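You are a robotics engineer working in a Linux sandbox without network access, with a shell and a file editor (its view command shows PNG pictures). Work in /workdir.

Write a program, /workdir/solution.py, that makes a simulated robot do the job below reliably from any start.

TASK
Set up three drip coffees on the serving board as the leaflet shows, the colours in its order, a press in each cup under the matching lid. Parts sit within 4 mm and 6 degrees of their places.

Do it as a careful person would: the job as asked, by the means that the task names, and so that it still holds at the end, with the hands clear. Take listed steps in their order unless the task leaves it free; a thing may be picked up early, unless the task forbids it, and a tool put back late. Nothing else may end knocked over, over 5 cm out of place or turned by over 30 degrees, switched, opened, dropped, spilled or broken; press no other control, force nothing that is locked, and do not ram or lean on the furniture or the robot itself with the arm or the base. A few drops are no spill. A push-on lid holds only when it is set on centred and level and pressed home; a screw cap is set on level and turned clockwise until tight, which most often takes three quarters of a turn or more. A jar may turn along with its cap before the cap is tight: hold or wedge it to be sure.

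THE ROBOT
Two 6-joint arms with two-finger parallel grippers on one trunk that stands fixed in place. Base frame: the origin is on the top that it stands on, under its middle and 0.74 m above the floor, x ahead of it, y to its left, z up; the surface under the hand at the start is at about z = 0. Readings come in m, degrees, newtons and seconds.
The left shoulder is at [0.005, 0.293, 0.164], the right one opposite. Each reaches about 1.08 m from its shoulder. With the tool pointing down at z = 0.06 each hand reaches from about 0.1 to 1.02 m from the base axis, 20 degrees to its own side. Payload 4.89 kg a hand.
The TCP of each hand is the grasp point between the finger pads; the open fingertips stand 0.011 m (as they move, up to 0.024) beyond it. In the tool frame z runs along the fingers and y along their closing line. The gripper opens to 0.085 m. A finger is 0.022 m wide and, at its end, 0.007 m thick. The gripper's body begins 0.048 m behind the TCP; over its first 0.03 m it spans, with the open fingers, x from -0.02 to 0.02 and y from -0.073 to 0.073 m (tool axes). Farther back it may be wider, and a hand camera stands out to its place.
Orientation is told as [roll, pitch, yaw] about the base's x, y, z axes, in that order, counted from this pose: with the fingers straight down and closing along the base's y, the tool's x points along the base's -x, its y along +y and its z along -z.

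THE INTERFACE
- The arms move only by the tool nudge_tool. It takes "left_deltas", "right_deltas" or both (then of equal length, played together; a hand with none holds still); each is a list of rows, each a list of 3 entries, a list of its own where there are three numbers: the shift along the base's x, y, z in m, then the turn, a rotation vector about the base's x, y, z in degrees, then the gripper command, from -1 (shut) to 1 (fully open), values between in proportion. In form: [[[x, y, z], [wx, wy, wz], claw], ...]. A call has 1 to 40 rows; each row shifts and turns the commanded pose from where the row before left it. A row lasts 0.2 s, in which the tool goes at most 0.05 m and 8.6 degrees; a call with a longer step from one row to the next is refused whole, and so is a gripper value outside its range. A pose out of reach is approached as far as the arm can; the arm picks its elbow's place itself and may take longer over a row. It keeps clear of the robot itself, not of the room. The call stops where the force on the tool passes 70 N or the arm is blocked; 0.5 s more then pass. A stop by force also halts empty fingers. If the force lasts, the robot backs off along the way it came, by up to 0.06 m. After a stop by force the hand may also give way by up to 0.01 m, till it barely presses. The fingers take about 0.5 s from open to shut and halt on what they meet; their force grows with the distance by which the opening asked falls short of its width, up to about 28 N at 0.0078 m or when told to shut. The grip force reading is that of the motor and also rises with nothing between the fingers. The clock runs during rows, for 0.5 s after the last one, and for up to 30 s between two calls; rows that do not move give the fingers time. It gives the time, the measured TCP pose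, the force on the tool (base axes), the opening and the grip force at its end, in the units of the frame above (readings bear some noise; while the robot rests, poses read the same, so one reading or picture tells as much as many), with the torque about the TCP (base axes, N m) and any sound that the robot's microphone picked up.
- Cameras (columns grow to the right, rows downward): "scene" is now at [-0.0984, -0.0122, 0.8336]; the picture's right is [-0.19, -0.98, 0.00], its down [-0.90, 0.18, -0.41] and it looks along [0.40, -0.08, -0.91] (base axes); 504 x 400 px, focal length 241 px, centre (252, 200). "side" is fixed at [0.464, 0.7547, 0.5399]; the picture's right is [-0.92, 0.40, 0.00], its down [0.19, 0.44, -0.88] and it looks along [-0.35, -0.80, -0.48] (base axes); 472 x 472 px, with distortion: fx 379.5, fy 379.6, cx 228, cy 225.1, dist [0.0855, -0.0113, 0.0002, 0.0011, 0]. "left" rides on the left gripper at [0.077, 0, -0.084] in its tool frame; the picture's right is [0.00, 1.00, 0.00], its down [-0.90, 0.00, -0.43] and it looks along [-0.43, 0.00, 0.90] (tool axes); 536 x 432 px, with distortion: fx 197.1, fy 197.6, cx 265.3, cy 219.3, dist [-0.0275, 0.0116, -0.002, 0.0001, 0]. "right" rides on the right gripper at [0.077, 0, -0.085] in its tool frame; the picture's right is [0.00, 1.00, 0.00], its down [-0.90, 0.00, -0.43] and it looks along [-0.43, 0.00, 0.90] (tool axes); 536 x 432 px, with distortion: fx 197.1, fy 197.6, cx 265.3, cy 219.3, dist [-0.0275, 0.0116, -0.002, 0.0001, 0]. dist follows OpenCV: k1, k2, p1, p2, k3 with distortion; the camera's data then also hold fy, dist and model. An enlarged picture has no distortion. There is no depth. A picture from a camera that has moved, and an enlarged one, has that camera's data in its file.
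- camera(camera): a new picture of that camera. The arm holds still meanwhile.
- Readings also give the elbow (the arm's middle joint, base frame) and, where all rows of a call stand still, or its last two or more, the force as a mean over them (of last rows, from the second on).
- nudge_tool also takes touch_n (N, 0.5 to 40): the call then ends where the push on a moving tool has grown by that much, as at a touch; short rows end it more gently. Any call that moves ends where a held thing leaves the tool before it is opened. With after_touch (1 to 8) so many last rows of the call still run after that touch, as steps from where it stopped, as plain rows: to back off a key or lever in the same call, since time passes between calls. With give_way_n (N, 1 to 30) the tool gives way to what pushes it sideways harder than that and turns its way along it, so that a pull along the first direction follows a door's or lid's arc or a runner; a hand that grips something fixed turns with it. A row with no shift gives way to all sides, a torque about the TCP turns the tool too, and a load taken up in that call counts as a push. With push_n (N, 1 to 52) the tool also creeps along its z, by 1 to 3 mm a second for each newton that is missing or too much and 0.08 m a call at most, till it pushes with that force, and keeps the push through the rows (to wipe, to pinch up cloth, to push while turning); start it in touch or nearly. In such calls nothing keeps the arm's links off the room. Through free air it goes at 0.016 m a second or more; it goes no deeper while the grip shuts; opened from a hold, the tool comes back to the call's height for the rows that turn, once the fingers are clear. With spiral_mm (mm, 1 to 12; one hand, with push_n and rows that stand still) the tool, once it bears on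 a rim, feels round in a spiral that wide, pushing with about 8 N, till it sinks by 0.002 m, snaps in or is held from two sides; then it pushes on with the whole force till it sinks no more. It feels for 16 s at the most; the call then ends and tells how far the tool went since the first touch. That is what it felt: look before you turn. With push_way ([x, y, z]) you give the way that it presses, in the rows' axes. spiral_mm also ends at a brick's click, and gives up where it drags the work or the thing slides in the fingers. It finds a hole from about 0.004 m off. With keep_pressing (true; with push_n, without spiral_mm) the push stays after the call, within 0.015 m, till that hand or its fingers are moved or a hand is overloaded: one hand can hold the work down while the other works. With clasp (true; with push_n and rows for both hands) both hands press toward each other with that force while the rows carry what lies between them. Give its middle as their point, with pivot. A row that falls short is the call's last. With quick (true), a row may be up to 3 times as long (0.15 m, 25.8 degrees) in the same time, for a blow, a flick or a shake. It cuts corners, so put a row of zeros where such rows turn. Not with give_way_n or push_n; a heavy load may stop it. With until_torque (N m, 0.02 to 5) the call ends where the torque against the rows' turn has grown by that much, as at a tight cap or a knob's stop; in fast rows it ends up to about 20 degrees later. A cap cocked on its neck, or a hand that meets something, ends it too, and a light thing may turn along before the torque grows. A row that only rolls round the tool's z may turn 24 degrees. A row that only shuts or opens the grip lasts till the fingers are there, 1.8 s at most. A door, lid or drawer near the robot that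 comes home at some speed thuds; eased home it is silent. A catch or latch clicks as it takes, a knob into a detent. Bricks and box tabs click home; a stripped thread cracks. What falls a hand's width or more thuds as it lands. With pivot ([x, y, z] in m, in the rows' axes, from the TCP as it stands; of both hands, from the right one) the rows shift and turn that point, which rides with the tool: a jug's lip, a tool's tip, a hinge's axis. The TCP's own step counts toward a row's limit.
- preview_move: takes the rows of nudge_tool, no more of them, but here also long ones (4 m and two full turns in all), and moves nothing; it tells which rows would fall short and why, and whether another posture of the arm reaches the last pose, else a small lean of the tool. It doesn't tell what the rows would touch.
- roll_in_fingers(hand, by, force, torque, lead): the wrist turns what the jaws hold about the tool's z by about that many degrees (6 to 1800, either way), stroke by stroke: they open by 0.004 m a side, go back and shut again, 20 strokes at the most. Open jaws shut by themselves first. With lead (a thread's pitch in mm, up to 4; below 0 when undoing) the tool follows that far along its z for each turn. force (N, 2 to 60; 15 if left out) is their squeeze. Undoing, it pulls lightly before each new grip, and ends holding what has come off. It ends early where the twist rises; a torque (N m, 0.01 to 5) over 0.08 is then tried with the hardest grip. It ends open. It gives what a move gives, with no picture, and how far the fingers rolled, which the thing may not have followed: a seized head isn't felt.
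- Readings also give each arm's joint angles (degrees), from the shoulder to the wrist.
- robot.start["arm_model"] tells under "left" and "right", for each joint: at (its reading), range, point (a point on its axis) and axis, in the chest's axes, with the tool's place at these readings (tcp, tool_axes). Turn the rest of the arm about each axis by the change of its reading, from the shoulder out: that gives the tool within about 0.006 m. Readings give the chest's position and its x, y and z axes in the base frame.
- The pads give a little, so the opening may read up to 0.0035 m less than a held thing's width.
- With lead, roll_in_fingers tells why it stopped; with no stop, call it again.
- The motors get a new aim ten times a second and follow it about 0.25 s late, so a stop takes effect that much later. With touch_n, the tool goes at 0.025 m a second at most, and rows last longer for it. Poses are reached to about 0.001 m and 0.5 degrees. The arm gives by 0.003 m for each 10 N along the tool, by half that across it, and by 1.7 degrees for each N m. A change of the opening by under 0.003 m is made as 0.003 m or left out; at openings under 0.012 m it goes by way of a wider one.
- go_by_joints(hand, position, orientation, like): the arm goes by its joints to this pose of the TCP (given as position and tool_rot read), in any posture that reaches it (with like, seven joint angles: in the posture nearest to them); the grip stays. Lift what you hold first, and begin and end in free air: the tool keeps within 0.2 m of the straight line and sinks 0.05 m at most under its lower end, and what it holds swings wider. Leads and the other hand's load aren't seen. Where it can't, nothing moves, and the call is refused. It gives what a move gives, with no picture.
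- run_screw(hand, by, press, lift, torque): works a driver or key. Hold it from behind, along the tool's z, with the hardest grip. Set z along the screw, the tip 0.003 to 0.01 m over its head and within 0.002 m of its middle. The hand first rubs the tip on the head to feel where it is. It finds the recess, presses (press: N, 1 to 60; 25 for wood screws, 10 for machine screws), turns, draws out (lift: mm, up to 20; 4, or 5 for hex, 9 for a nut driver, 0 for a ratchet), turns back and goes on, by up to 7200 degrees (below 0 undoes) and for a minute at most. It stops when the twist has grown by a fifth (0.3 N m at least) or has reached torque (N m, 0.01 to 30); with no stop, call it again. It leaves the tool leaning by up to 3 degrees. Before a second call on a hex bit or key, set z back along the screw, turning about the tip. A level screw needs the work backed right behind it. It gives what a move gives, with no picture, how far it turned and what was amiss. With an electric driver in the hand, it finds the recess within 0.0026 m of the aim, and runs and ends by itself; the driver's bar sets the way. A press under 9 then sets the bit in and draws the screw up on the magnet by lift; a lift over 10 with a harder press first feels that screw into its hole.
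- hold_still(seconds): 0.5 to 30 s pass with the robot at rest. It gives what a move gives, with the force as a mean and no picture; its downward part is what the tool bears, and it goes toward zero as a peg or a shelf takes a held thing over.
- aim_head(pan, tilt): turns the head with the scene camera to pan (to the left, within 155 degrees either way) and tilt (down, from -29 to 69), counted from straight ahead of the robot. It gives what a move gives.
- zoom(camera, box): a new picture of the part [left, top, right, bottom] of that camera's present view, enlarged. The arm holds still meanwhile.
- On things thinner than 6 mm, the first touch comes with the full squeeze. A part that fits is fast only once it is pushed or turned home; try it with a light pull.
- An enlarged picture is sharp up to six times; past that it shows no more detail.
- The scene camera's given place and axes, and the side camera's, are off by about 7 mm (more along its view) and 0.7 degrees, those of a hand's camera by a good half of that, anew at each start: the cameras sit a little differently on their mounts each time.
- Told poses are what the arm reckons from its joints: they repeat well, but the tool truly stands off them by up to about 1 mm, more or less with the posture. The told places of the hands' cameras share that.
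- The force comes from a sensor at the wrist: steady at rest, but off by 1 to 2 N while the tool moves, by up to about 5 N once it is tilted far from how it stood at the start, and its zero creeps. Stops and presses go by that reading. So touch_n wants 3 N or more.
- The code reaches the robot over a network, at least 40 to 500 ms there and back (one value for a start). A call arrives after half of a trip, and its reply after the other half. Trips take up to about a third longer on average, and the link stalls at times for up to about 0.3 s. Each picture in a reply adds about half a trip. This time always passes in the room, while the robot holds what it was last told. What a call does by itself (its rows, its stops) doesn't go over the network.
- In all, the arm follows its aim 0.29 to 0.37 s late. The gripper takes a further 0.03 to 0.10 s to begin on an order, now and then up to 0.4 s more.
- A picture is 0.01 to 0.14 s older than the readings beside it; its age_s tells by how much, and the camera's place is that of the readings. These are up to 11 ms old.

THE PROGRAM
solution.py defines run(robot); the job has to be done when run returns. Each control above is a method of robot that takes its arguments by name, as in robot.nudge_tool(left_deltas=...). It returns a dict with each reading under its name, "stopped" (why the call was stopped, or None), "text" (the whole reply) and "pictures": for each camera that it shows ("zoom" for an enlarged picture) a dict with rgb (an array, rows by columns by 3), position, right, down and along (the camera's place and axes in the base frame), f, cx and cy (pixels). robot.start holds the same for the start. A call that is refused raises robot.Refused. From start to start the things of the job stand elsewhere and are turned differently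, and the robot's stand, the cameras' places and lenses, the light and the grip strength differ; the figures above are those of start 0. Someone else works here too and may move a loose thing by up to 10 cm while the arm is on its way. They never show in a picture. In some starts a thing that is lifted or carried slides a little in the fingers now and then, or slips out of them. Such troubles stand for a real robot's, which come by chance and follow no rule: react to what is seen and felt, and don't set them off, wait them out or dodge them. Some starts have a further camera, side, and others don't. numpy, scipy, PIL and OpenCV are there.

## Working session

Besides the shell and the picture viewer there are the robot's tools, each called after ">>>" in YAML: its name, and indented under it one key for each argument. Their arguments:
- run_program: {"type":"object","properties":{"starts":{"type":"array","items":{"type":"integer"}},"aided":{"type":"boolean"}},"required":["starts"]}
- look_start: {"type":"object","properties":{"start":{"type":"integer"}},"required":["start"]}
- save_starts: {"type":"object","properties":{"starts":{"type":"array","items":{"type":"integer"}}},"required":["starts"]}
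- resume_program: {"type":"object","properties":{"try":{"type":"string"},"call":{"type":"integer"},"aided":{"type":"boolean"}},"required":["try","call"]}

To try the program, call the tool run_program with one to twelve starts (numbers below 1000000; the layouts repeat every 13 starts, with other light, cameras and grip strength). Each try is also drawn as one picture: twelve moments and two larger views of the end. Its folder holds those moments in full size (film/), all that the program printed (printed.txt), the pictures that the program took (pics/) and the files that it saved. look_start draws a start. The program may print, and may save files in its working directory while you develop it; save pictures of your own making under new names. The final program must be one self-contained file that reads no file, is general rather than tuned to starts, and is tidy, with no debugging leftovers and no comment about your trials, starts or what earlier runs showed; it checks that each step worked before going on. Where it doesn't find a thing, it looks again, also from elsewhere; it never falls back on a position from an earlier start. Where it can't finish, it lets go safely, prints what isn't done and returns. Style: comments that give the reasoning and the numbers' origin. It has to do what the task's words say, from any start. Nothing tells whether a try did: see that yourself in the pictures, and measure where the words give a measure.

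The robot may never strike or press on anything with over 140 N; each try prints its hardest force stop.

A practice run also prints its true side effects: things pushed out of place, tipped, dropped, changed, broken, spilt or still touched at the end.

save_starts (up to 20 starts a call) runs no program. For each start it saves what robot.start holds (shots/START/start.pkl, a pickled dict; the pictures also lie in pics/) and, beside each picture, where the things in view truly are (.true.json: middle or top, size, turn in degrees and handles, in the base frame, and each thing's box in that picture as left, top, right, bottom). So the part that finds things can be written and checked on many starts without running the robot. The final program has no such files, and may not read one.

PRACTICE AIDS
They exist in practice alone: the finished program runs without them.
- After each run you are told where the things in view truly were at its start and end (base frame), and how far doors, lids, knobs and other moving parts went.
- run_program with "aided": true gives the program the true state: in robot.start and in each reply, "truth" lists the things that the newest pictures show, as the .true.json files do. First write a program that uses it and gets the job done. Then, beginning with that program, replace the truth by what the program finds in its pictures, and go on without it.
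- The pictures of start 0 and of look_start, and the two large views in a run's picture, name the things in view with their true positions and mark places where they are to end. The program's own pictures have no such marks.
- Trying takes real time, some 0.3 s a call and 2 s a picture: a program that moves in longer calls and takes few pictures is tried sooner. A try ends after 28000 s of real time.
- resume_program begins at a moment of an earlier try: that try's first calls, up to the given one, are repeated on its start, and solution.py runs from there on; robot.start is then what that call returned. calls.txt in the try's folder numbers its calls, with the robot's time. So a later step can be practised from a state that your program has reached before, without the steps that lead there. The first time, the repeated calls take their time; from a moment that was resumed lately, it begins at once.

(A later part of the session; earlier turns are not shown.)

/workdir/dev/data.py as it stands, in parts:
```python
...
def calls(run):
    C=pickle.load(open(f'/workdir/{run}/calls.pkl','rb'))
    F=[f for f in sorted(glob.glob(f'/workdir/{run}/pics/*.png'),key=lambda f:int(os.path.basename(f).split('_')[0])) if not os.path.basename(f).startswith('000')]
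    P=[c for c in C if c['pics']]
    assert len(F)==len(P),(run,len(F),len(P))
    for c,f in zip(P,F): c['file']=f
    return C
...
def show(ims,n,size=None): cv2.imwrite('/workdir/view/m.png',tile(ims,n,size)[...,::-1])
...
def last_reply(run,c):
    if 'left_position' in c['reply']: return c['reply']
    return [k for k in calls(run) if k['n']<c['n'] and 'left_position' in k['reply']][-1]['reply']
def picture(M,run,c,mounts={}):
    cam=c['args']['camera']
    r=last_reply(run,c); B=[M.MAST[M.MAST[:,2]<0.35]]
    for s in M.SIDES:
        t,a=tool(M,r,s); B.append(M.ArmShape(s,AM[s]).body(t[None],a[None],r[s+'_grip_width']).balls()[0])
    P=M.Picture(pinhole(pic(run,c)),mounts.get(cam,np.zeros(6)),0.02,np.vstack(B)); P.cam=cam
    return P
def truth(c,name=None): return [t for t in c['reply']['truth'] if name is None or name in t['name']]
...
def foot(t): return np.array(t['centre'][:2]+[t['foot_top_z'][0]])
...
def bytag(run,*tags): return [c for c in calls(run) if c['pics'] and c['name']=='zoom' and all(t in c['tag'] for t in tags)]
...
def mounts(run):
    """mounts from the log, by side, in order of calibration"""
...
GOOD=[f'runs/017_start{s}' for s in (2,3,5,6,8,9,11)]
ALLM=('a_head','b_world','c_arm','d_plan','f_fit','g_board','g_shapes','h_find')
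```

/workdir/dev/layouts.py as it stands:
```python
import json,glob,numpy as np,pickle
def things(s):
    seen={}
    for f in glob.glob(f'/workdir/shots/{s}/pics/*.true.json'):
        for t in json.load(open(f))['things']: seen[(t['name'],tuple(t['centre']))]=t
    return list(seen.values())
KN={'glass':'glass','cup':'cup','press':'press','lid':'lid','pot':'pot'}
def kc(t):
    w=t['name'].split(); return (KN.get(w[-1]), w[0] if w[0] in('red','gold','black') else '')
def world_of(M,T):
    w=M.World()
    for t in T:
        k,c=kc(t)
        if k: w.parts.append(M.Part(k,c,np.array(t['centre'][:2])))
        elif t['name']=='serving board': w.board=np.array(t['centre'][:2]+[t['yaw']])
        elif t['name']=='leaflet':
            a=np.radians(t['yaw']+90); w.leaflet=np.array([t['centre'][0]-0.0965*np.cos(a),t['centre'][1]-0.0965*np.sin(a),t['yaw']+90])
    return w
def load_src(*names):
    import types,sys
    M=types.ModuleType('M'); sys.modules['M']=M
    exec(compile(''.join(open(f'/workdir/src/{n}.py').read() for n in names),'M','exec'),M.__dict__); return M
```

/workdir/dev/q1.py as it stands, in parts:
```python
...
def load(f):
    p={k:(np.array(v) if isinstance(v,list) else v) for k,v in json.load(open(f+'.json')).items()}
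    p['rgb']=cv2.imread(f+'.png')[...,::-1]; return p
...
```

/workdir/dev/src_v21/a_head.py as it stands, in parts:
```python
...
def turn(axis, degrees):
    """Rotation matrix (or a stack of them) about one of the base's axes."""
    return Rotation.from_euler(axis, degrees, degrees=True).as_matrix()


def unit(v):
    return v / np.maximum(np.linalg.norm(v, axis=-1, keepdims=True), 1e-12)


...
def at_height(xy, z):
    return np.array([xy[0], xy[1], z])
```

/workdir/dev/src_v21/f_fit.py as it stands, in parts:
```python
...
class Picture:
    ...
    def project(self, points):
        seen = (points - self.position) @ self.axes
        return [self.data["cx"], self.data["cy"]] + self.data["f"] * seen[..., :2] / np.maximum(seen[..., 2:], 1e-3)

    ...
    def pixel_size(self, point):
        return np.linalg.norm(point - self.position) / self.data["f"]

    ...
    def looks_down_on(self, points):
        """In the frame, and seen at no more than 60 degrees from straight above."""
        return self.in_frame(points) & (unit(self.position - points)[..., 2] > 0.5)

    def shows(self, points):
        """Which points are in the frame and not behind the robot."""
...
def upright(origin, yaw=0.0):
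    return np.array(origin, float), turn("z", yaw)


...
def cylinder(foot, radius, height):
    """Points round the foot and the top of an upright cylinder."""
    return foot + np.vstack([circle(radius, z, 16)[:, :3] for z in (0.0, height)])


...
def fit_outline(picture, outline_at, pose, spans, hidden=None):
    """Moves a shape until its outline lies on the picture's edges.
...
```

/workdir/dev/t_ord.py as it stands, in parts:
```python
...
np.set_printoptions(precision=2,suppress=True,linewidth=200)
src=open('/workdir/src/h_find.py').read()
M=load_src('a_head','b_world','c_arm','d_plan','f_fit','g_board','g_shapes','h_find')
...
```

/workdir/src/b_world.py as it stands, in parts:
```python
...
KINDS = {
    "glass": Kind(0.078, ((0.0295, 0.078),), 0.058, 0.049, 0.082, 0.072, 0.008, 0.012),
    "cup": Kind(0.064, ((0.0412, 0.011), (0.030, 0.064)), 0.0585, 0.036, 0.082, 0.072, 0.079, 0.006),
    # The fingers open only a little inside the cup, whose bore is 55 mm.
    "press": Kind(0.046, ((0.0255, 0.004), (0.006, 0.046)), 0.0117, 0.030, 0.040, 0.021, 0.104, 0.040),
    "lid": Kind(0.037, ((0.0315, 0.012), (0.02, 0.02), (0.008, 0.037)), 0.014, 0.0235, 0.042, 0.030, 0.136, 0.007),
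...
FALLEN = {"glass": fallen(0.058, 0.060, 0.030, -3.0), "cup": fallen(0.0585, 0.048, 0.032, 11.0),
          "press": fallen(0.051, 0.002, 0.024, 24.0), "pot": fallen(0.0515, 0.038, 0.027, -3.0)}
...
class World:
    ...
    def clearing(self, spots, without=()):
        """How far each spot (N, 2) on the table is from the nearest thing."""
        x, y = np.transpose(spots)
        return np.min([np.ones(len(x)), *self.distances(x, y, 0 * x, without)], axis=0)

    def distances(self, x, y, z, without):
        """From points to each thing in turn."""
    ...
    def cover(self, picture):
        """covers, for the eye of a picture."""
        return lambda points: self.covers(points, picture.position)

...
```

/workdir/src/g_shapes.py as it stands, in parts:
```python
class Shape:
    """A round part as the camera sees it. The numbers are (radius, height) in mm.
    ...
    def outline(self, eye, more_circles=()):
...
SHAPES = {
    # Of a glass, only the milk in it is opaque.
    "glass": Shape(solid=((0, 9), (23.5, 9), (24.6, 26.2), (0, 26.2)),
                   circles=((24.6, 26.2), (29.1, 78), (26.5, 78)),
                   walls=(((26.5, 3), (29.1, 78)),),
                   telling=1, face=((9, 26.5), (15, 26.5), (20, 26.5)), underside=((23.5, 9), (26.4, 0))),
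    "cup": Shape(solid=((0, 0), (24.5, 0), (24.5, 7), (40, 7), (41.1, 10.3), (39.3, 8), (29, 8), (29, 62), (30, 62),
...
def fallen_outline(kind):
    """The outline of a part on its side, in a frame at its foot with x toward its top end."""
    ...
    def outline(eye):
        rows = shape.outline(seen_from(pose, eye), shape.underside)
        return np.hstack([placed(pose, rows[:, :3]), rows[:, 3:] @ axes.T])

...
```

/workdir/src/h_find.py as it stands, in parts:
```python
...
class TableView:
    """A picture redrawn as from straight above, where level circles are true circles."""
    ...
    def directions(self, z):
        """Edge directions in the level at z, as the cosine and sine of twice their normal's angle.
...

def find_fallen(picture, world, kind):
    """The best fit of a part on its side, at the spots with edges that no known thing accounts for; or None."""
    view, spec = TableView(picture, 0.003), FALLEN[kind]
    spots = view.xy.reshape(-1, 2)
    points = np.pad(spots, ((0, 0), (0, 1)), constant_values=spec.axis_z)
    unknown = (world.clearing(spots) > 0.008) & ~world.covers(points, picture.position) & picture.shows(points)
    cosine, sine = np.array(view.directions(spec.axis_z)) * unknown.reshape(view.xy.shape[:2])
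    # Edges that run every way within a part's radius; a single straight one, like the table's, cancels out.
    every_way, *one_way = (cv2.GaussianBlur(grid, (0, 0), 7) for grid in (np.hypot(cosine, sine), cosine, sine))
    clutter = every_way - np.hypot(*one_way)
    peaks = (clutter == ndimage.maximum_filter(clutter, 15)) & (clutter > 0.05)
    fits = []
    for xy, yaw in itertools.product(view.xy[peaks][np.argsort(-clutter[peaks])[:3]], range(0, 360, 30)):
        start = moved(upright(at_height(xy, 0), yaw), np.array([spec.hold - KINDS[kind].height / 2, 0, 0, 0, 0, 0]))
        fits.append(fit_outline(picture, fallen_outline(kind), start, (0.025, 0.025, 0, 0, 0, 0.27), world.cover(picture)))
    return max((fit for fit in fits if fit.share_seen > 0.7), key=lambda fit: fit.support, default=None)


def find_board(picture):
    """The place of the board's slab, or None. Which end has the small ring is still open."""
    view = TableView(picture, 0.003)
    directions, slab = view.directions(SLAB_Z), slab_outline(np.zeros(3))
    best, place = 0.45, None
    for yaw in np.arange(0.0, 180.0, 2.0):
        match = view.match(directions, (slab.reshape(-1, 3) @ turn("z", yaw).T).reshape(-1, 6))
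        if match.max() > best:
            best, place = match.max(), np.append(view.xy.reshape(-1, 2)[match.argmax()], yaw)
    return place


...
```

View /workdir/view/m.png

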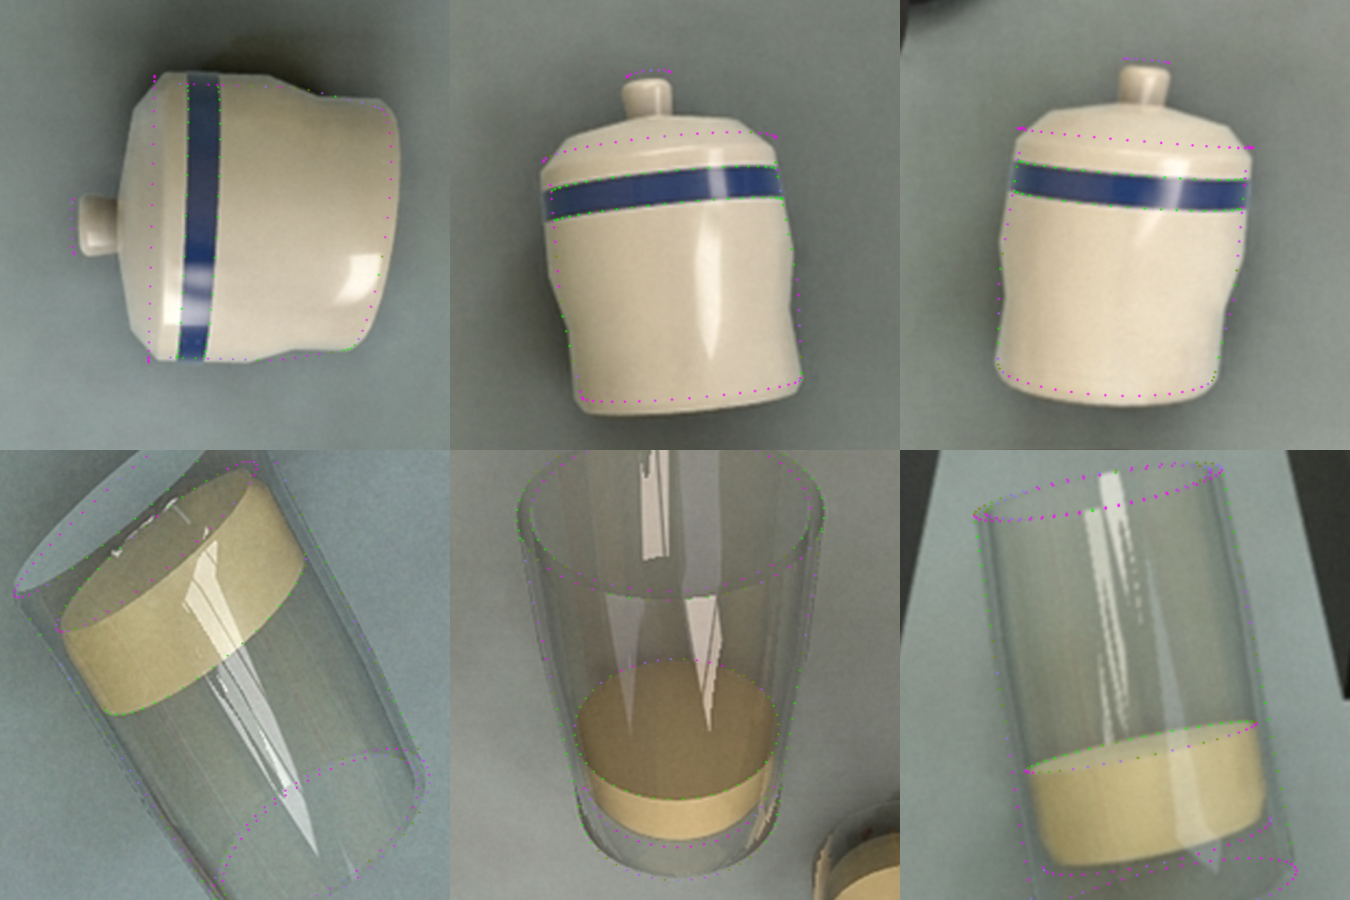

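```bash
cd /workdir && cat dev/t_find2.py | head -40; cat > dev/t_shape.py <<'E'
import sys; sys.path.insert(0,'/workdir/dev')
from data import *
M=load_src(*ALLM)
kind=sys.argv[1]; h=M.KINDS[kind].height; S0=M.SHAPES[kind]
cases=[]
for s in (7,10,3):
    run=f'runs/023_start{s}'; last=max(c['n'] for c in bytag(run,'close_look')); az=None
    for c in bytag(run,'close_look')+[c for c in bytag(run,'look_for_parts') if c['n']>last and c['args']['camera']!='scene']:
        t=[t for t in truth(c) if kc(t)[0]==kind and t['tilt']>45]
        if not t: continue
        t=t[0]; P=picture(M,run,c,mounts(run)); ctr=np.array(t['centre'])
        if not (P.shows(M.cylinder(ctr*[1,1,0],0.04,0.06)).mean()>0.95 and P.looks_down_on(ctr)) or P.pixel_size(ctr)>0.0008: continue
        F=[]
        for a in (range(0,360,10) if az is None else (az,)):
            A=M.turn('z',a)@M.turn('y',t['tilt']); F.append((M.fit_outline(P,lambda e:S0.outline(e,S0.underside),(ctr-h/2*A[:,2],A),(0.001,0.003,0.003,0.1,0,0)),a))
        f,az=max(F,key=lambda f:f[0].support); A=f.pose[1]
        cases.append(('lying',P,(ctr-h/2*A[:,2],A),(0,0.003,0.003,0.03,0,0)))
for run in GOOD+[f'runs/020_start{s}' for s in (14,15,16,17,21,22)]:
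    n=0
    for c in bytag(run,'locate','take'):
        P=picture(M,run,c,mounts(run)); r=last_reply(run,c); tcp=np.array(r[P.cam+'_position'])
        t=min(truth(c),key=lambda t:np.linalg.norm(np.array(t['centre'])[:2]-tcp[:2]))
        if kc(t)[0]==kind and n<1: n+=1; cases.append(('up',P,M.upright(foot(t)*[1,1,0]),(0.003,0.003,0,0,0,0)))
print(len(cases),sum(c[0]=='lying' for c in cases))
def score(**k):
    S=M.Shape(**k); out={'lying':[],'up':[]}; err={'lying':[],'up':[]}
    for w,P,pose,sp in cases:
        f=M.fit_outline(P,(lambda e:S.outline(e,S.underside)) if w=='lying' else S.outline,pose,sp); out[w].append(f.support); err[w].append(np.linalg.norm(f.pose[0]-pose[0]))
    return {w:(round(float(np.mean(v)),3),round(float(np.min(v)),2),round(float(np.mean(err[w]))*1000,1)) for w,v in out.items()}
exec(open('/workdir/dev/t_shape_try.py').read())
E
cat > dev/t_shape_try.py <<'E'
def opt(make,p):
    val=lambda p:(lambda s:(s['lying'][0]+s['up'][0],s))(score(**make(p)))
    best,s=val(p); print('start',s)
    for step in (0.6,0.3):
        for k in p:
            for d in (step,-step):
                moved=False
                while True:
                    q=dict(p); q[k]=round(q[k]+d,1); v,t=val(q)
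                    if v<=best+0.002: break
                    p,best,s,moved=q,v,t,True
                if moved: break
        print(p,s,flush=True)
if kind=='pot':
    print('old',score(solid=((0, 0), (22, 0), (24.7, 16), (24.7, 41), (25.8, 42), (25.8, 44), (15, 49), (5, 51), (5, 61), (0, 61)),
                 circles=((25.8, 44.5), (5, 60.8), (22, 0.3), (24.7, 38.2), (24.7, 32.4)),walls=(((22, 0), (24.7, 16)), ((24.7, 16), (24.7, 41))),telling=1, face=((10, 52),)))
    opt(lambda p:dict(solid=((0,0),(p['rf'],0),(p['rw'],16),(p['r'],25),(p['r'],44),(21,50),(5,53),(5,61),(0,61)),
        circles=((p['r'],p['zr']),(5,p['zk']),(p['rf'],p['zf']),(p['r']+.1,p['z1']),(p['r']+.1,p['z2'])),
        walls=(((p['rw'],2),(p['rw'],16)),((p['r'],25),(p['r'],44))),telling=1,face=((10,52),)),dict(z1=40,z2=34.2,r=26,rf=22.8,zf=1,rw=23.4,zr=44.3,zk=60.8))
else:
    opt(lambda p:dict(solid=((0,p['zm']),(p['rm'],p['zm']),(24.6,26.2),(0,26.2)),circles=((24.6, 26.2), (29.1, 78), (26.5, 78)),
                   walls=(((p['rw'], 3), (29.1, 78)),),telling=1,face=((9, 26.5),),underside=((p['rm'],p['zm']),(p['rf'],p['zf']))),dict(zm=9,rm=23.5,rf=26.4,zf=0,rw=26.5))
E
export OMP_NUM_THREADS=1 OPENBLAS_NUM_THREADS=1; (python dev/t_shape.py pot > /tmp/a.txt 2>&1 &  python dev/t_shape.py glass > /tmp/b.txt 2>&1; wait); cat /tmp/a.txt /tmp/b.txt
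```

```text
import sys,time; sys.path.insert(0,'/workdir/dev')
from data import *
from layouts import things,world_of
from multiprocessing import Pool
cv2.setNumThreads(1); np.set_printoptions(precision=3,suppress=True,linewidth=200)
M=load_src(*ALLM)
def work(r):
    s=int(r.split('start')[1]); out=[]; C=bytag(r,'look_for_parts')+bytag(r,'still_there'); w0=world_of(M,things(s%13)); ok=0; mo=mounts(r)
    for c in C:
        P=picture(M,r,c,mo); tol=0.035 if P.cam=='scene' else 0.025; T=[t for t in truth(c) if kc(t)[0]]
        w=M.World([M.Part(*kc(t),foot(t)[:2],foot(t)[2],0) for t in T if foot(t)[2]>0.003],w0.board,w0.leaflet)
        allw=M.World([M.Part(*kc(t),foot(t)[:2],foot(t)[2]) for t in T])
        F=M.find_parts(P,w)
        for p in F:
            t=nearest(c,p.name,M.at_height(p.xy,0))
            if t is None or np.linalg.norm(foot(t)[:2]-p.xy)>tol: out.append(f'FALSE {r} {c["n"]} {P.cam} {p.name} {p.xy} near '+nm(min(T,key=lambda t:np.linalg.norm(foot(t)[:2]-p.xy))))
            else: ok+=1
        for t,q in zip(T,allw.parts):
            if foot(t)[2]<0.003 and t['tilt']<3 and not any(p.name==nm(t) and np.linalg.norm(foot(t)[:2]-p.xy)<tol for p in F):
                o=M.SHAPES[kc(t)[0]].outline(P.position-foot(t))[:,:3]+foot(t)
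                if (P.shows(o)&~allw.covers(o,P.position,[q])).mean()>0.9 and M.unit(P.position-foot(t))[2]>0.6:
                    f=M.fit_outline(P,M.SHAPES[q.kind].outline,M.upright(foot(t)),(tol,tol,0,0,0,0))
                    out.append(f'miss {r} {c["n"]} {P.cam} {nm(t)} px {P.pixel_size(foot(t))*1000:.1f} cos {M.unit(P.position-foot(t))[2]:.2f} sup {f.support:.2f} {M.colour_of(P,q.kind,f.pose)!r}')
    return out,ok
with Pool(2) as p: R=p.map(work,sys.argv[1:] or GOOD,1)
print(sum(r[1] for r in R)); print('\n'.join(sorted(sum([r[0] for r in R],[]))))
18 5
old {'lying': (0.456, 0.37, 2.6), 'up': (0.665, 0.2, 1.6)}
start {'lying': (0.653, 0.62, 2.0), 'up': (0.671, 0.26, 1.7)}
{'z1': 40, 'z2': 34.2, 'r': 26, 'rf': 22.8, 'zf': 0.4, 'rw': 22.8, 'zr': 43.7, 'zk': 60.8} {'lying': (0.695, 0.68, 2.1), 'up': (0.722, 0.26, 1.7)}
{'z1': 40, 'z2': 34.2, 'r': 26, 'rf': 22.5, 'zf': 0.4, 'rw': 23.1, 'zr': 43.7, 'zk': 60.8} {'lying': (0.714, 0.7, 2.1), 'up': (0.719, 0.22, 1.7)}
19 6
start {'lying': (0.382, 0.31, 1.7), 'up': (0.64, 0.54, 1.3)}
{'zm': 10.2, 'rm': 21.7, 'rf': 25.2, 'zf': 0, 'rw': 26.5} {'lying': (0.444, 0.36, 1.7), 'up': (0.64, 0.54, 1.3)}
{'zm': 10.2, 'rm': 21.7, 'rf': 25.2, 'zf': 0, 'rw': 26.5} {'lying': (0.444, 0.36, 1.7), 'up': (0.64, 0.54, 1.3)}
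```

```bash
cd /workdir && cat > dev/ed.py <<'E'
def sub(f,a,b,n=1):
    s=open(f'/workdir/src/{f}.py').read(); assert s.count(a)>=1,(f,a)
    if n==1: assert s.count(a)==1,(f,a,s.count(a))
    open(f'/workdir/src/{f}.py','w').write(s.replace(a,b))
E
python - <<'E'
import sys; sys.path.insert(0,'dev')
from ed import sub
sub('g_shapes','''solid=((0, 9), (23.5, 9), (24.6, 26.2), (0, 26.2)),''','''solid=((0, 10.2), (21.7, 10.2), (24.6, 26.2), (0, 26.2)),''')
sub('g_shapes','''underside=((23.5, 9), (26.4, 0))''','''underside=((21.7, 10.2), (25.2, 0))''')
sub('g_shapes','''solid=((0, 0), (22, 0), (24.7, 16), (24.7, 41), (25.8, 42), (25.8, 44), (15, 49), (5, 51), (5, 61), (0, 61)),
                 circles=((25.8, 44.5), (5, 60.8), (22, 0.3), (24.7, 38.2), (24.7, 32.4)),      # the last two: its blue band
                 walls=(((22, 0), (24.7, 16)), ((24.7, 16), (24.7, 41))),
                 telling=1, face=((10, 52), (15, 51), (20, 49))),''','''solid=((0, 0), (22.6, 0), (23, 16), (26, 25), (26, 44), (21, 50), (5, 53), (5, 61), (0, 61)),
                 circles=((26, 43.7), (5, 60.8), (22.6, 0.4), (26.1, 40), (26.1, 34.2)),      # the last two: its band
                 walls=(((23, 2), (23, 16)), ((26, 25), (26, 44))),
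                 telling=1, face=((10, 53), (15, 52), (20, 51))),''')
sub('h_find','''start, (0.025, 0.025, 0, 0, 0, 0.27), world.cover(picture)))
    return max((fit for fit in fits if fit.share_seen > 0.7), key=lambda fit: fit.support, default=None)''','''start, (0.025, 0.025, 0, 0, 0, 0.27)))
    fits = [fit for fit in fits if fit.share_seen > 0.7 and picture.looks_down_on(fit.pose[0]) and world.clearing([fit.xy]) > 0]
    return max(fits, key=lambda fit: fit.support, default=None)''')
E
export OMP_NUM_THREADS=1 OPENBLAS_NUM_THREADS=1; time python dev/t_fall.py 023_start7,023_start10,023_start3 glass,cup,press,pot
```

```text
023_start7 glass time 55 TRUE r0.48/2/72 s0.59/19/71 s0.56/19/71 l0.44/4/72 l0.45/4/71 r0.54/7/73 r0.49/7/73 r0.52/7/73 r0.51/4/73 | missed 5 | FALSE [0.49, 0.43, 0.4]
023_start7 cup time 60 TRUE r0.61/5/57 r0.45/3/58 s0.61/22/56 r0.65/8/58 r0.65/8/58 r0.55/8/59 r0.62/3/58 r0.61/3/58 | missed 0 | FALSE [0.49, 0.38, 0.37]
023_start7 press time 36 TRUE l0.53/1/-92 l0.58/0/-91 s0.60/22/-88 s0.53/23/-92 l0.47/3/-95 l0.53/1/-92 l0.47/3/-96 l0.52/2/-92 l0.48/3/-91 r0.44/19/70 | missed 0 | FALSE [0.52, 0.52, 0.47]
023_start7 pot time 45 TRUE l0.67/1/85 l0.64/1/87 l0.57/1/88 s0.70/23/88 s0.72/24/88 l0.72/1/88 l0.71/1/88 l0.76/3/89 l0.76/3/88 r0.42/24/-95 | missed 0 | FALSE [0.46, 0.45, 0.41]
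023_start10 glass time 57 TRUE l0.24/13/-41 s0.42/15/-39 l0.43/2/-40 l0.44/2/-40 r0.31/5/-34 | missed 6 | FALSE [0.52, 0.51, 0.44]
023_start10 cup time 57 TRUE l0.53/3/4 l0.56/0/4 l0.68/2/4 l0.67/2/4 l0.31/9/-93 | missed 1 | FALSE [0.49, 0.43, 0.43]
023_start10 press time 35 TRUE l0.59/1/174 l0.49/2/173 s0.63/12/175 s0.57/12/-180 l0.58/3/175 l0.61/4/174 l0.56/1/176 l0.52/4/174 l0.59/1/174 l0.63/2/175 l0.64/2/175 l0.65/2/175 r0.50/2/167 | missed 1 | FALSE [0.46, 0.42, 0.41]
023_start10 pot time 43 TRUE r0.62/3/-123 r0.63/2/-124 s0.66/13/-126 s0.62/12/-127 r0.73/2/-125 r0.71/2/-125 r0.72/2/-126 r0.73/2/-125 | missed 0 | FALSE [0.45, 0.43, 0.4]
023_start3 glass time 58 TRUE l0.19/28/42 l0.44/2/-130 l0.46/2/-129 l0.25/29/136 r0.30/13/-127 | missed 4 | FALSE [0.34, 0.32, 0.31]
023_start3 cup time 58 TRUE l0.57/0/-123 s0.67/13/-122 s0.71/11/-122 s0.65/12/-122 l0.54/1/-123 l0.43/1/-123 l0.53/1/-123 l0.57/2/-123 l0.46/5/-121 l0.63/1/-121 l0.44/4/-127 r0.30/27/-176 r0.34/18/-56 r0.35/20/119 r0.32/14/-15 | missed 0 | FALSE [0.45, 0.39, 0.38]
023_start3 press time 34 TRUE r0.74/2/60 r0.53/2/61 s0.61/9/61 s0.64/9/60 r0.51/3/60 r0.52/2/62 r0.68/2/60 r0.65/2/60 | missed 0 | FALSE [0.42, 0.4, 0.37]
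023_start3 pot time 41 TRUE r0.45/5/-106 r0.47/0/-105 s0.64/8/-103 r0.62/1/-105 r0.63/1/-105 r0.58/1/-105 l0.35/17/94 l0.50/17/95 r0.62/1/-103 r0.62/1/-103 r0.26/5/116 | missed 0 | FALSE [0.35, 0.34, 0.33]
real	4m54.989s
user	9m18.360s
sys	0m20.327s
```

```bash
cd /workdir && export OMP_NUM_THREADS=1 && python - <<'E'
import sys; sys.path.insert(0,'dev')
from data import *
M=load_src(*ALLM)
R=pickle.load(open('dev/fall.pkl','rb'))
F=[r for r in sorted(R,key=lambda r:-r[5]) if r[6]>=0.03][:16]
print([(r[0][9:],r[1],r[2],r[3],round(float(r[5]),2)) for r in F])
ims=[r[9] for r in F]
for r in R:
    if r[3]=='glass' and r[4] and (r[6]>=0.03 or r[5]<0.35):
        c=[c for c in calls(r[0]) if c['n']==r[1]][0]; P=picture(M,r[0],c,mounts(r[0])); t=[t for t in truth(c,'glass') if t['tilt']>45]
        if not t: continue
        ctr=np.array(t[0]['centre']); u,v=P.project(ctr); k=int(0.09/P.pixel_size(ctr))
        ims.append(cv2.resize(cv2.getRectSubPix(P.rgb,(2*k,2*k),(float(u),float(v))),(200,200),interpolation=cv2.INTER_AREA)); print(r[0][9:],r[1],r[2],round(r[6],3),end='; ')
show(ims[:40],8)
E
```

```text
[('start10', 205, 'left', 'glass', 0.52), ('start7', 240, 'right', 'press', 0.52), ('start7', 237, 'right', 'press', 0.52), ('start10', 211, 'left', 'glass', 0.51), ('start7', 212, 'left', 'cup', 0.49), ('start10', 179, 'scene', 'cup', 0.49), ('start7', 211, 'left', 'glass', 0.49), ('start7', 197, 'right', 'press', 0.47), ('start7', 232, 'right', 'press', 0.47), ('start7', 211, 'left', 'press', 0.47), ('start10', 204, 'left', 'press', 0.46), ('start7', 231, 'right', 'pot', 0.46), ('start7', 184, 'scene', 'pot', 0.45), ('start10', 211, 'left', 'pot', 0.45), ('start3', 206, 'left', 'cup', 0.45), ('start7', 184, 'scene', 'press', 0.45)]
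start7 144 right 0.05; start7 207 left 0.035; start7 208 left 0.049; start7 211 left 0.319; start7 237 right 0.281; start10 139 left 0.089; start10 142 left 0.054; start10 179 scene 0.333; start10 202 left 0.046; start10 205 left 0.375; start10 225 right 0.061; start3 149 left 0.104; start3 152 left 0.037; start3 212 left 0.029; start3 215 left 0.052; start3 234 right 0.037; 
```

View /workdir/view/m.png

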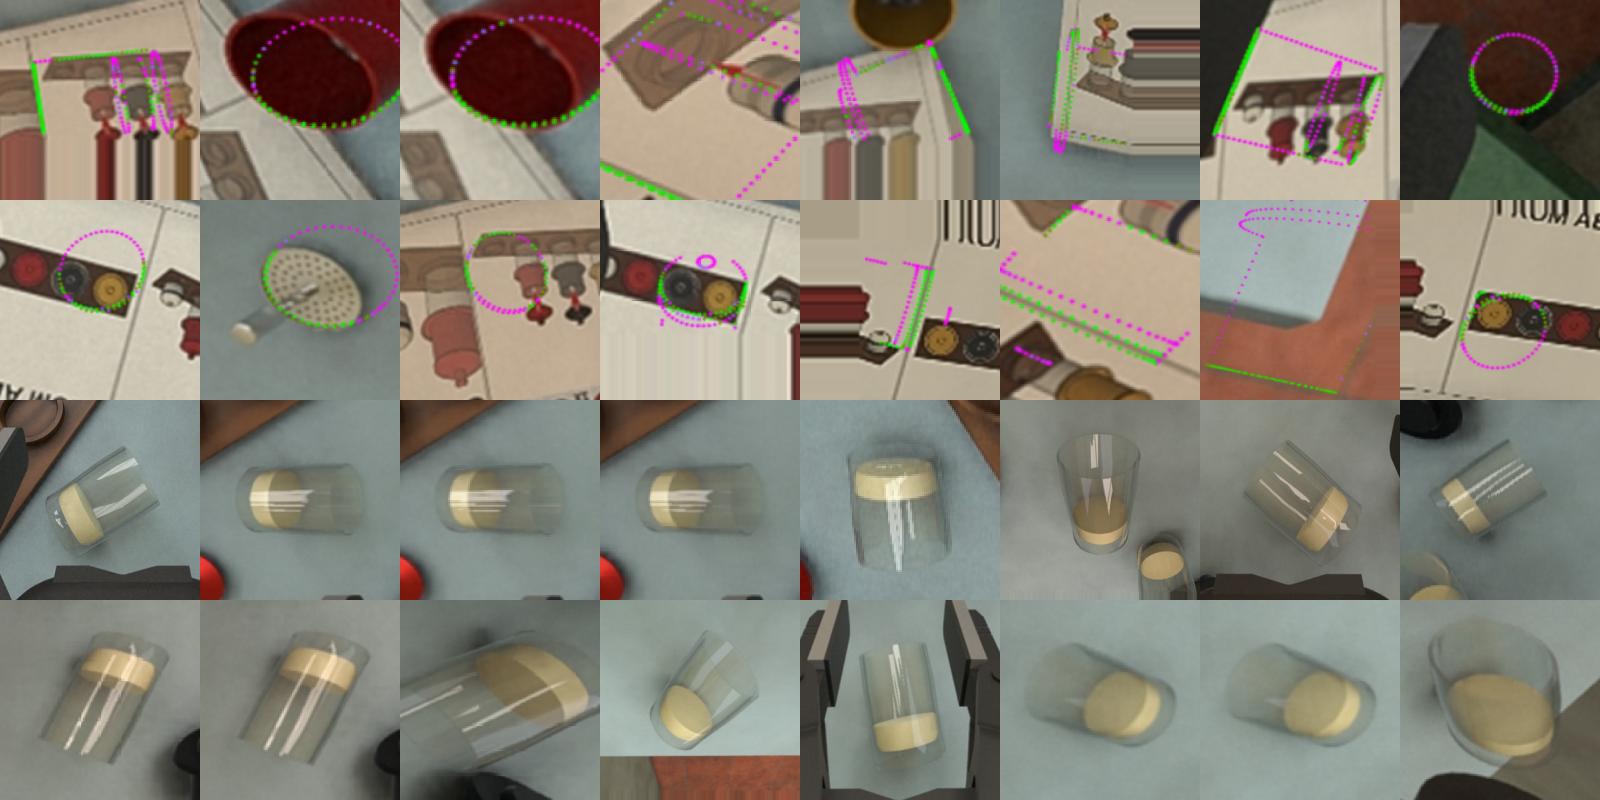

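```bash
cd /workdir && python - <<'E'
import sys; sys.path.insert(0,'dev')
from ed import sub
s=open('src/h_find.py').read(); a=s.index('def find_fallen'); b=s.index('def find_board')
s=s[:a]+'''def find_fallen(picture, world, kind):
    """The best fit of a part on its side, at the spots with edges that no known thing accounts for; or None."""
    view, spec = TableView(picture, 0.003), FALLEN[kind]

    def in_the_open(spots):
        """Whether the line of sight to each spot passes clear of every known thing."""
        points = np.pad(spots, ((0, 0), (0, 1)), constant_values=spec.axis_z)
        ray = points[:, None] + np.arange(-0.02, 0.2, 0.02)[:, None] * unit(picture.position - points)[:, None]
        gaps = np.min(list(world.distances(*np.moveaxis(ray, 2, 0), ())), axis=(0, 2))
        return (gaps > 0.005) & picture.shows(points) & picture.looks_down_on(points)

    cosine, sine = np.array(view.directions(spec.axis_z)) * in_the_open(view.xy.reshape(-1, 2)).reshape(view.xy.shape[:2])
    # Edges that run every way within a part's radius; a single straight one, like the table's, cancels out.
    every_way, *one_way = (cv2.GaussianBlur(grid, (0, 0), 7) for grid in (np.hypot(cosine, sine), cosine, sine))
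    clutter = every_way - np.hypot(*one_way)
    peaks = (clutter == ndimage.maximum_filter(clutter, 15)) & (clutter > 0.05)
    to_hold = np.array([spec.hold - 0.025, 0, 0, 0, 0, 0])      # the edges crowd some 25 mm up a part's axis
    fits = [fit_outline(picture, fallen_outline(kind), moved(upright(at_height(xy, 0), yaw), to_hold),
                        (0.025, 0.025, 0, 0, 0, 0.27))
            for xy in view.xy[peaks][np.argsort(-clutter[peaks])[:3]] for yaw in range(0, 360, 30)]
    fits = [fit for fit in fits if fit.share_seen > 0.7 and in_the_open(fit.xy[None])]
    return max(fits, key=lambda fit: fit.support, default=None)


'''+s[b:]
open('src/h_find.py','w').write(s)
E
export OMP_NUM_THREADS=1 OPENBLAS_NUM_THREADS=1; time python dev/t_fall.py 023_start7,023_start10,023_start3 glass,cup,press,pot
```

```text
023_start7 glass time 65 TRUE r0.47/2/72 r0.33/2/74 s0.59/19/71 s0.56/19/71 l0.44/4/72 l0.45/4/71 r0.54/7/73 r0.49/7/73 r0.52/7/73 r0.52/4/73 r0.51/4/73 | missed 3 | FALSE [0.4, 0.39, 0.38]
023_start7 cup time 68 TRUE r0.61/5/57 r0.45/3/58 s0.61/22/56 r0.65/8/58 r0.64/8/58 r0.57/7/58 r0.62/3/58 r0.61/3/58 | missed 0 | FALSE [0.5, 0.38, 0.38]
023_start7 press time 47 TRUE l0.53/1/-92 l0.58/0/-91 s0.59/22/-87 s0.55/24/-92 l0.47/3/-95 l0.52/1/-92 l0.47/3/-96 l0.52/3/-92 l0.47/2/-87 r0.40/20/63 | missed 0 | FALSE [0.48, 0.47, 0.45]
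023_start7 pot time 56 TRUE l0.67/1/85 l0.64/1/87 l0.57/1/88 s0.69/24/87 s0.72/24/87 l0.72/1/88 l0.71/1/88 l0.76/3/88 l0.76/3/88 r0.45/22/-96 | missed 0 | FALSE [0.42, 0.41, 0.41]
023_start10 glass time 72 TRUE l0.43/3/-40 l0.58/3/-40 s0.42/15/-39 s0.41/14/-39 l0.43/2/-40 l0.44/2/-40 l0.54/2/-40 l0.54/2/-40 r0.49/3/-39 r0.31/6/-34 | missed 1 | FALSE [0.48, 0.46, 0.4]
023_start10 cup time 69 TRUE l0.59/2/4 l0.58/0/4 l0.69/2/4 l0.67/2/4 l0.43/2/3 l0.50/1/3 | missed 0 | FALSE [0.49, 0.43, 0.43]
023_start10 press time 49 TRUE l0.59/1/174 l0.49/2/174 s0.62/13/173 s0.64/12/176 l0.57/3/175 l0.52/5/174 l0.56/1/176 l0.53/4/172 l0.59/1/174 l0.56/1/173 l0.63/2/175 l0.56/1/173 r0.61/8/174 r0.53/4/166 | missed 1 | FALSE [0.46, 0.43, 0.43]
023_start10 pot time 57 TRUE r0.62/3/-123 r0.63/2/-124 s0.65/13/-126 s0.62/12/-126 r0.72/2/-125 r0.71/2/-125 r0.72/2/-126 r0.73/2/-125 | missed 0 | FALSE [0.46, 0.42, 0.41]
023_start3 glass time 69 TRUE l0.50/0/-130 l0.38/1/-130 s0.55/13/-130 l0.44/2/-130 l0.19/21/-36 l0.47/1/-129 l0.55/1/-130 l0.54/1/-130 r0.25/20/50 | missed 1 | FALSE [0.35, 0.34, 0.33]
023_start3 cup time 71 TRUE l0.27/3/-113 l0.24/12/-118 s0.68/13/-122 s0.69/11/-121 s0.64/13/-122 l0.54/1/-123 l0.43/1/-122 l0.53/1/-123 l0.56/2/-121 l0.56/2/-121 l0.28/20/171 l0.26/10/148 r0.30/27/-176 r0.32/21/-13 r0.55/3/-125 r0.50/2/-125 | missed 0 | FALSE [0.45, 0.39, 0.38]
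023_start3 press time 44 TRUE r0.74/2/60 r0.53/2/61 r0.51/3/60 r0.52/2/62 r0.67/2/60 r0.64/2/59 | missed 0 | FALSE [0.42, 0.37, 0.35]
023_start3 pot time 52 TRUE r0.45/1/-107 r0.47/0/-105 s0.64/8/-103 r0.62/1/-105 r0.63/1/-105 r0.57/1/-105 l0.50/6/-102 l0.65/7/-101 r0.62/1/-103 r0.62/1/-103 r0.25/21/81 | missed 0 | FALSE [0.37, 0.34, 0.32]
real	6m5.232s
user	11m18.706s
sys	0m37.464s
```

```bash
cd /workdir && export OMP_NUM_THREADS=1 && python - <<'E'
import sys; sys.path.insert(0,'dev')
from data import *
R=pickle.load(open('dev/fall.pkl','rb'))
F=[r for r in sorted(R,key=lambda r:-r[5]) if r[6]>=0.03][:16]+[r for r in R if r[6]<0.03 and r[5]<0.4][:16]
print([(r[0][9:],r[1],r[2],r[3],round(float(r[5]),2)) for r in F])
show([r[9] for r in F],8)
E
```

```text
[('start7', 212, 'left', 'cup', 0.5), ('start10', 179, 'scene', 'cup', 0.49), ('start7', 237, 'right', 'press', 0.48), ('start10', 211, 'left', 'glass', 0.48), ('start7', 197, 'right', 'press', 0.47), ('start10', 179, 'scene', 'pot', 0.46), ('start10', 204, 'left', 'press', 0.46), ('start10', 178, 'scene', 'glass', 0.46), ('start7', 184, 'scene', 'press', 0.45), ('start3', 206, 'left', 'cup', 0.45), ('start7', 240, 'right', 'press', 0.44), ('start10', 178, 'scene', 'cup', 0.43), ('start7', 232, 'right', 'press', 0.43), ('start7', 211, 'left', 'press', 0.43), ('start7', 207, 'left', 'press', 0.43), ('start7', 208, 'left', 'press', 0.43), ('start7', 144, 'right', 'glass', 0.33), ('start7', 233, 'right', 'press', 0.4), ('start10', 230, 'right', 'glass', 0.31), ('start3', 152, 'left', 'glass', 0.38), ('start3', 193, 'left', 'glass', 0.19), ('start3', 233, 'right', 'glass', 0.25), ('start3', 155, 'left', 'cup', 0.27), ('start3', 158, 'left', 'cup', 0.24), ('start3', 218, 'left', 'cup', 0.28), ('start3', 219, 'left', 'cup',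 0.26), ('start3', 230, 'right', 'cup', 0.3), ('start3', 231, 'right', 'cup', 0.32), ('start3', 233, 'right', 'pot', 0.25)]
```

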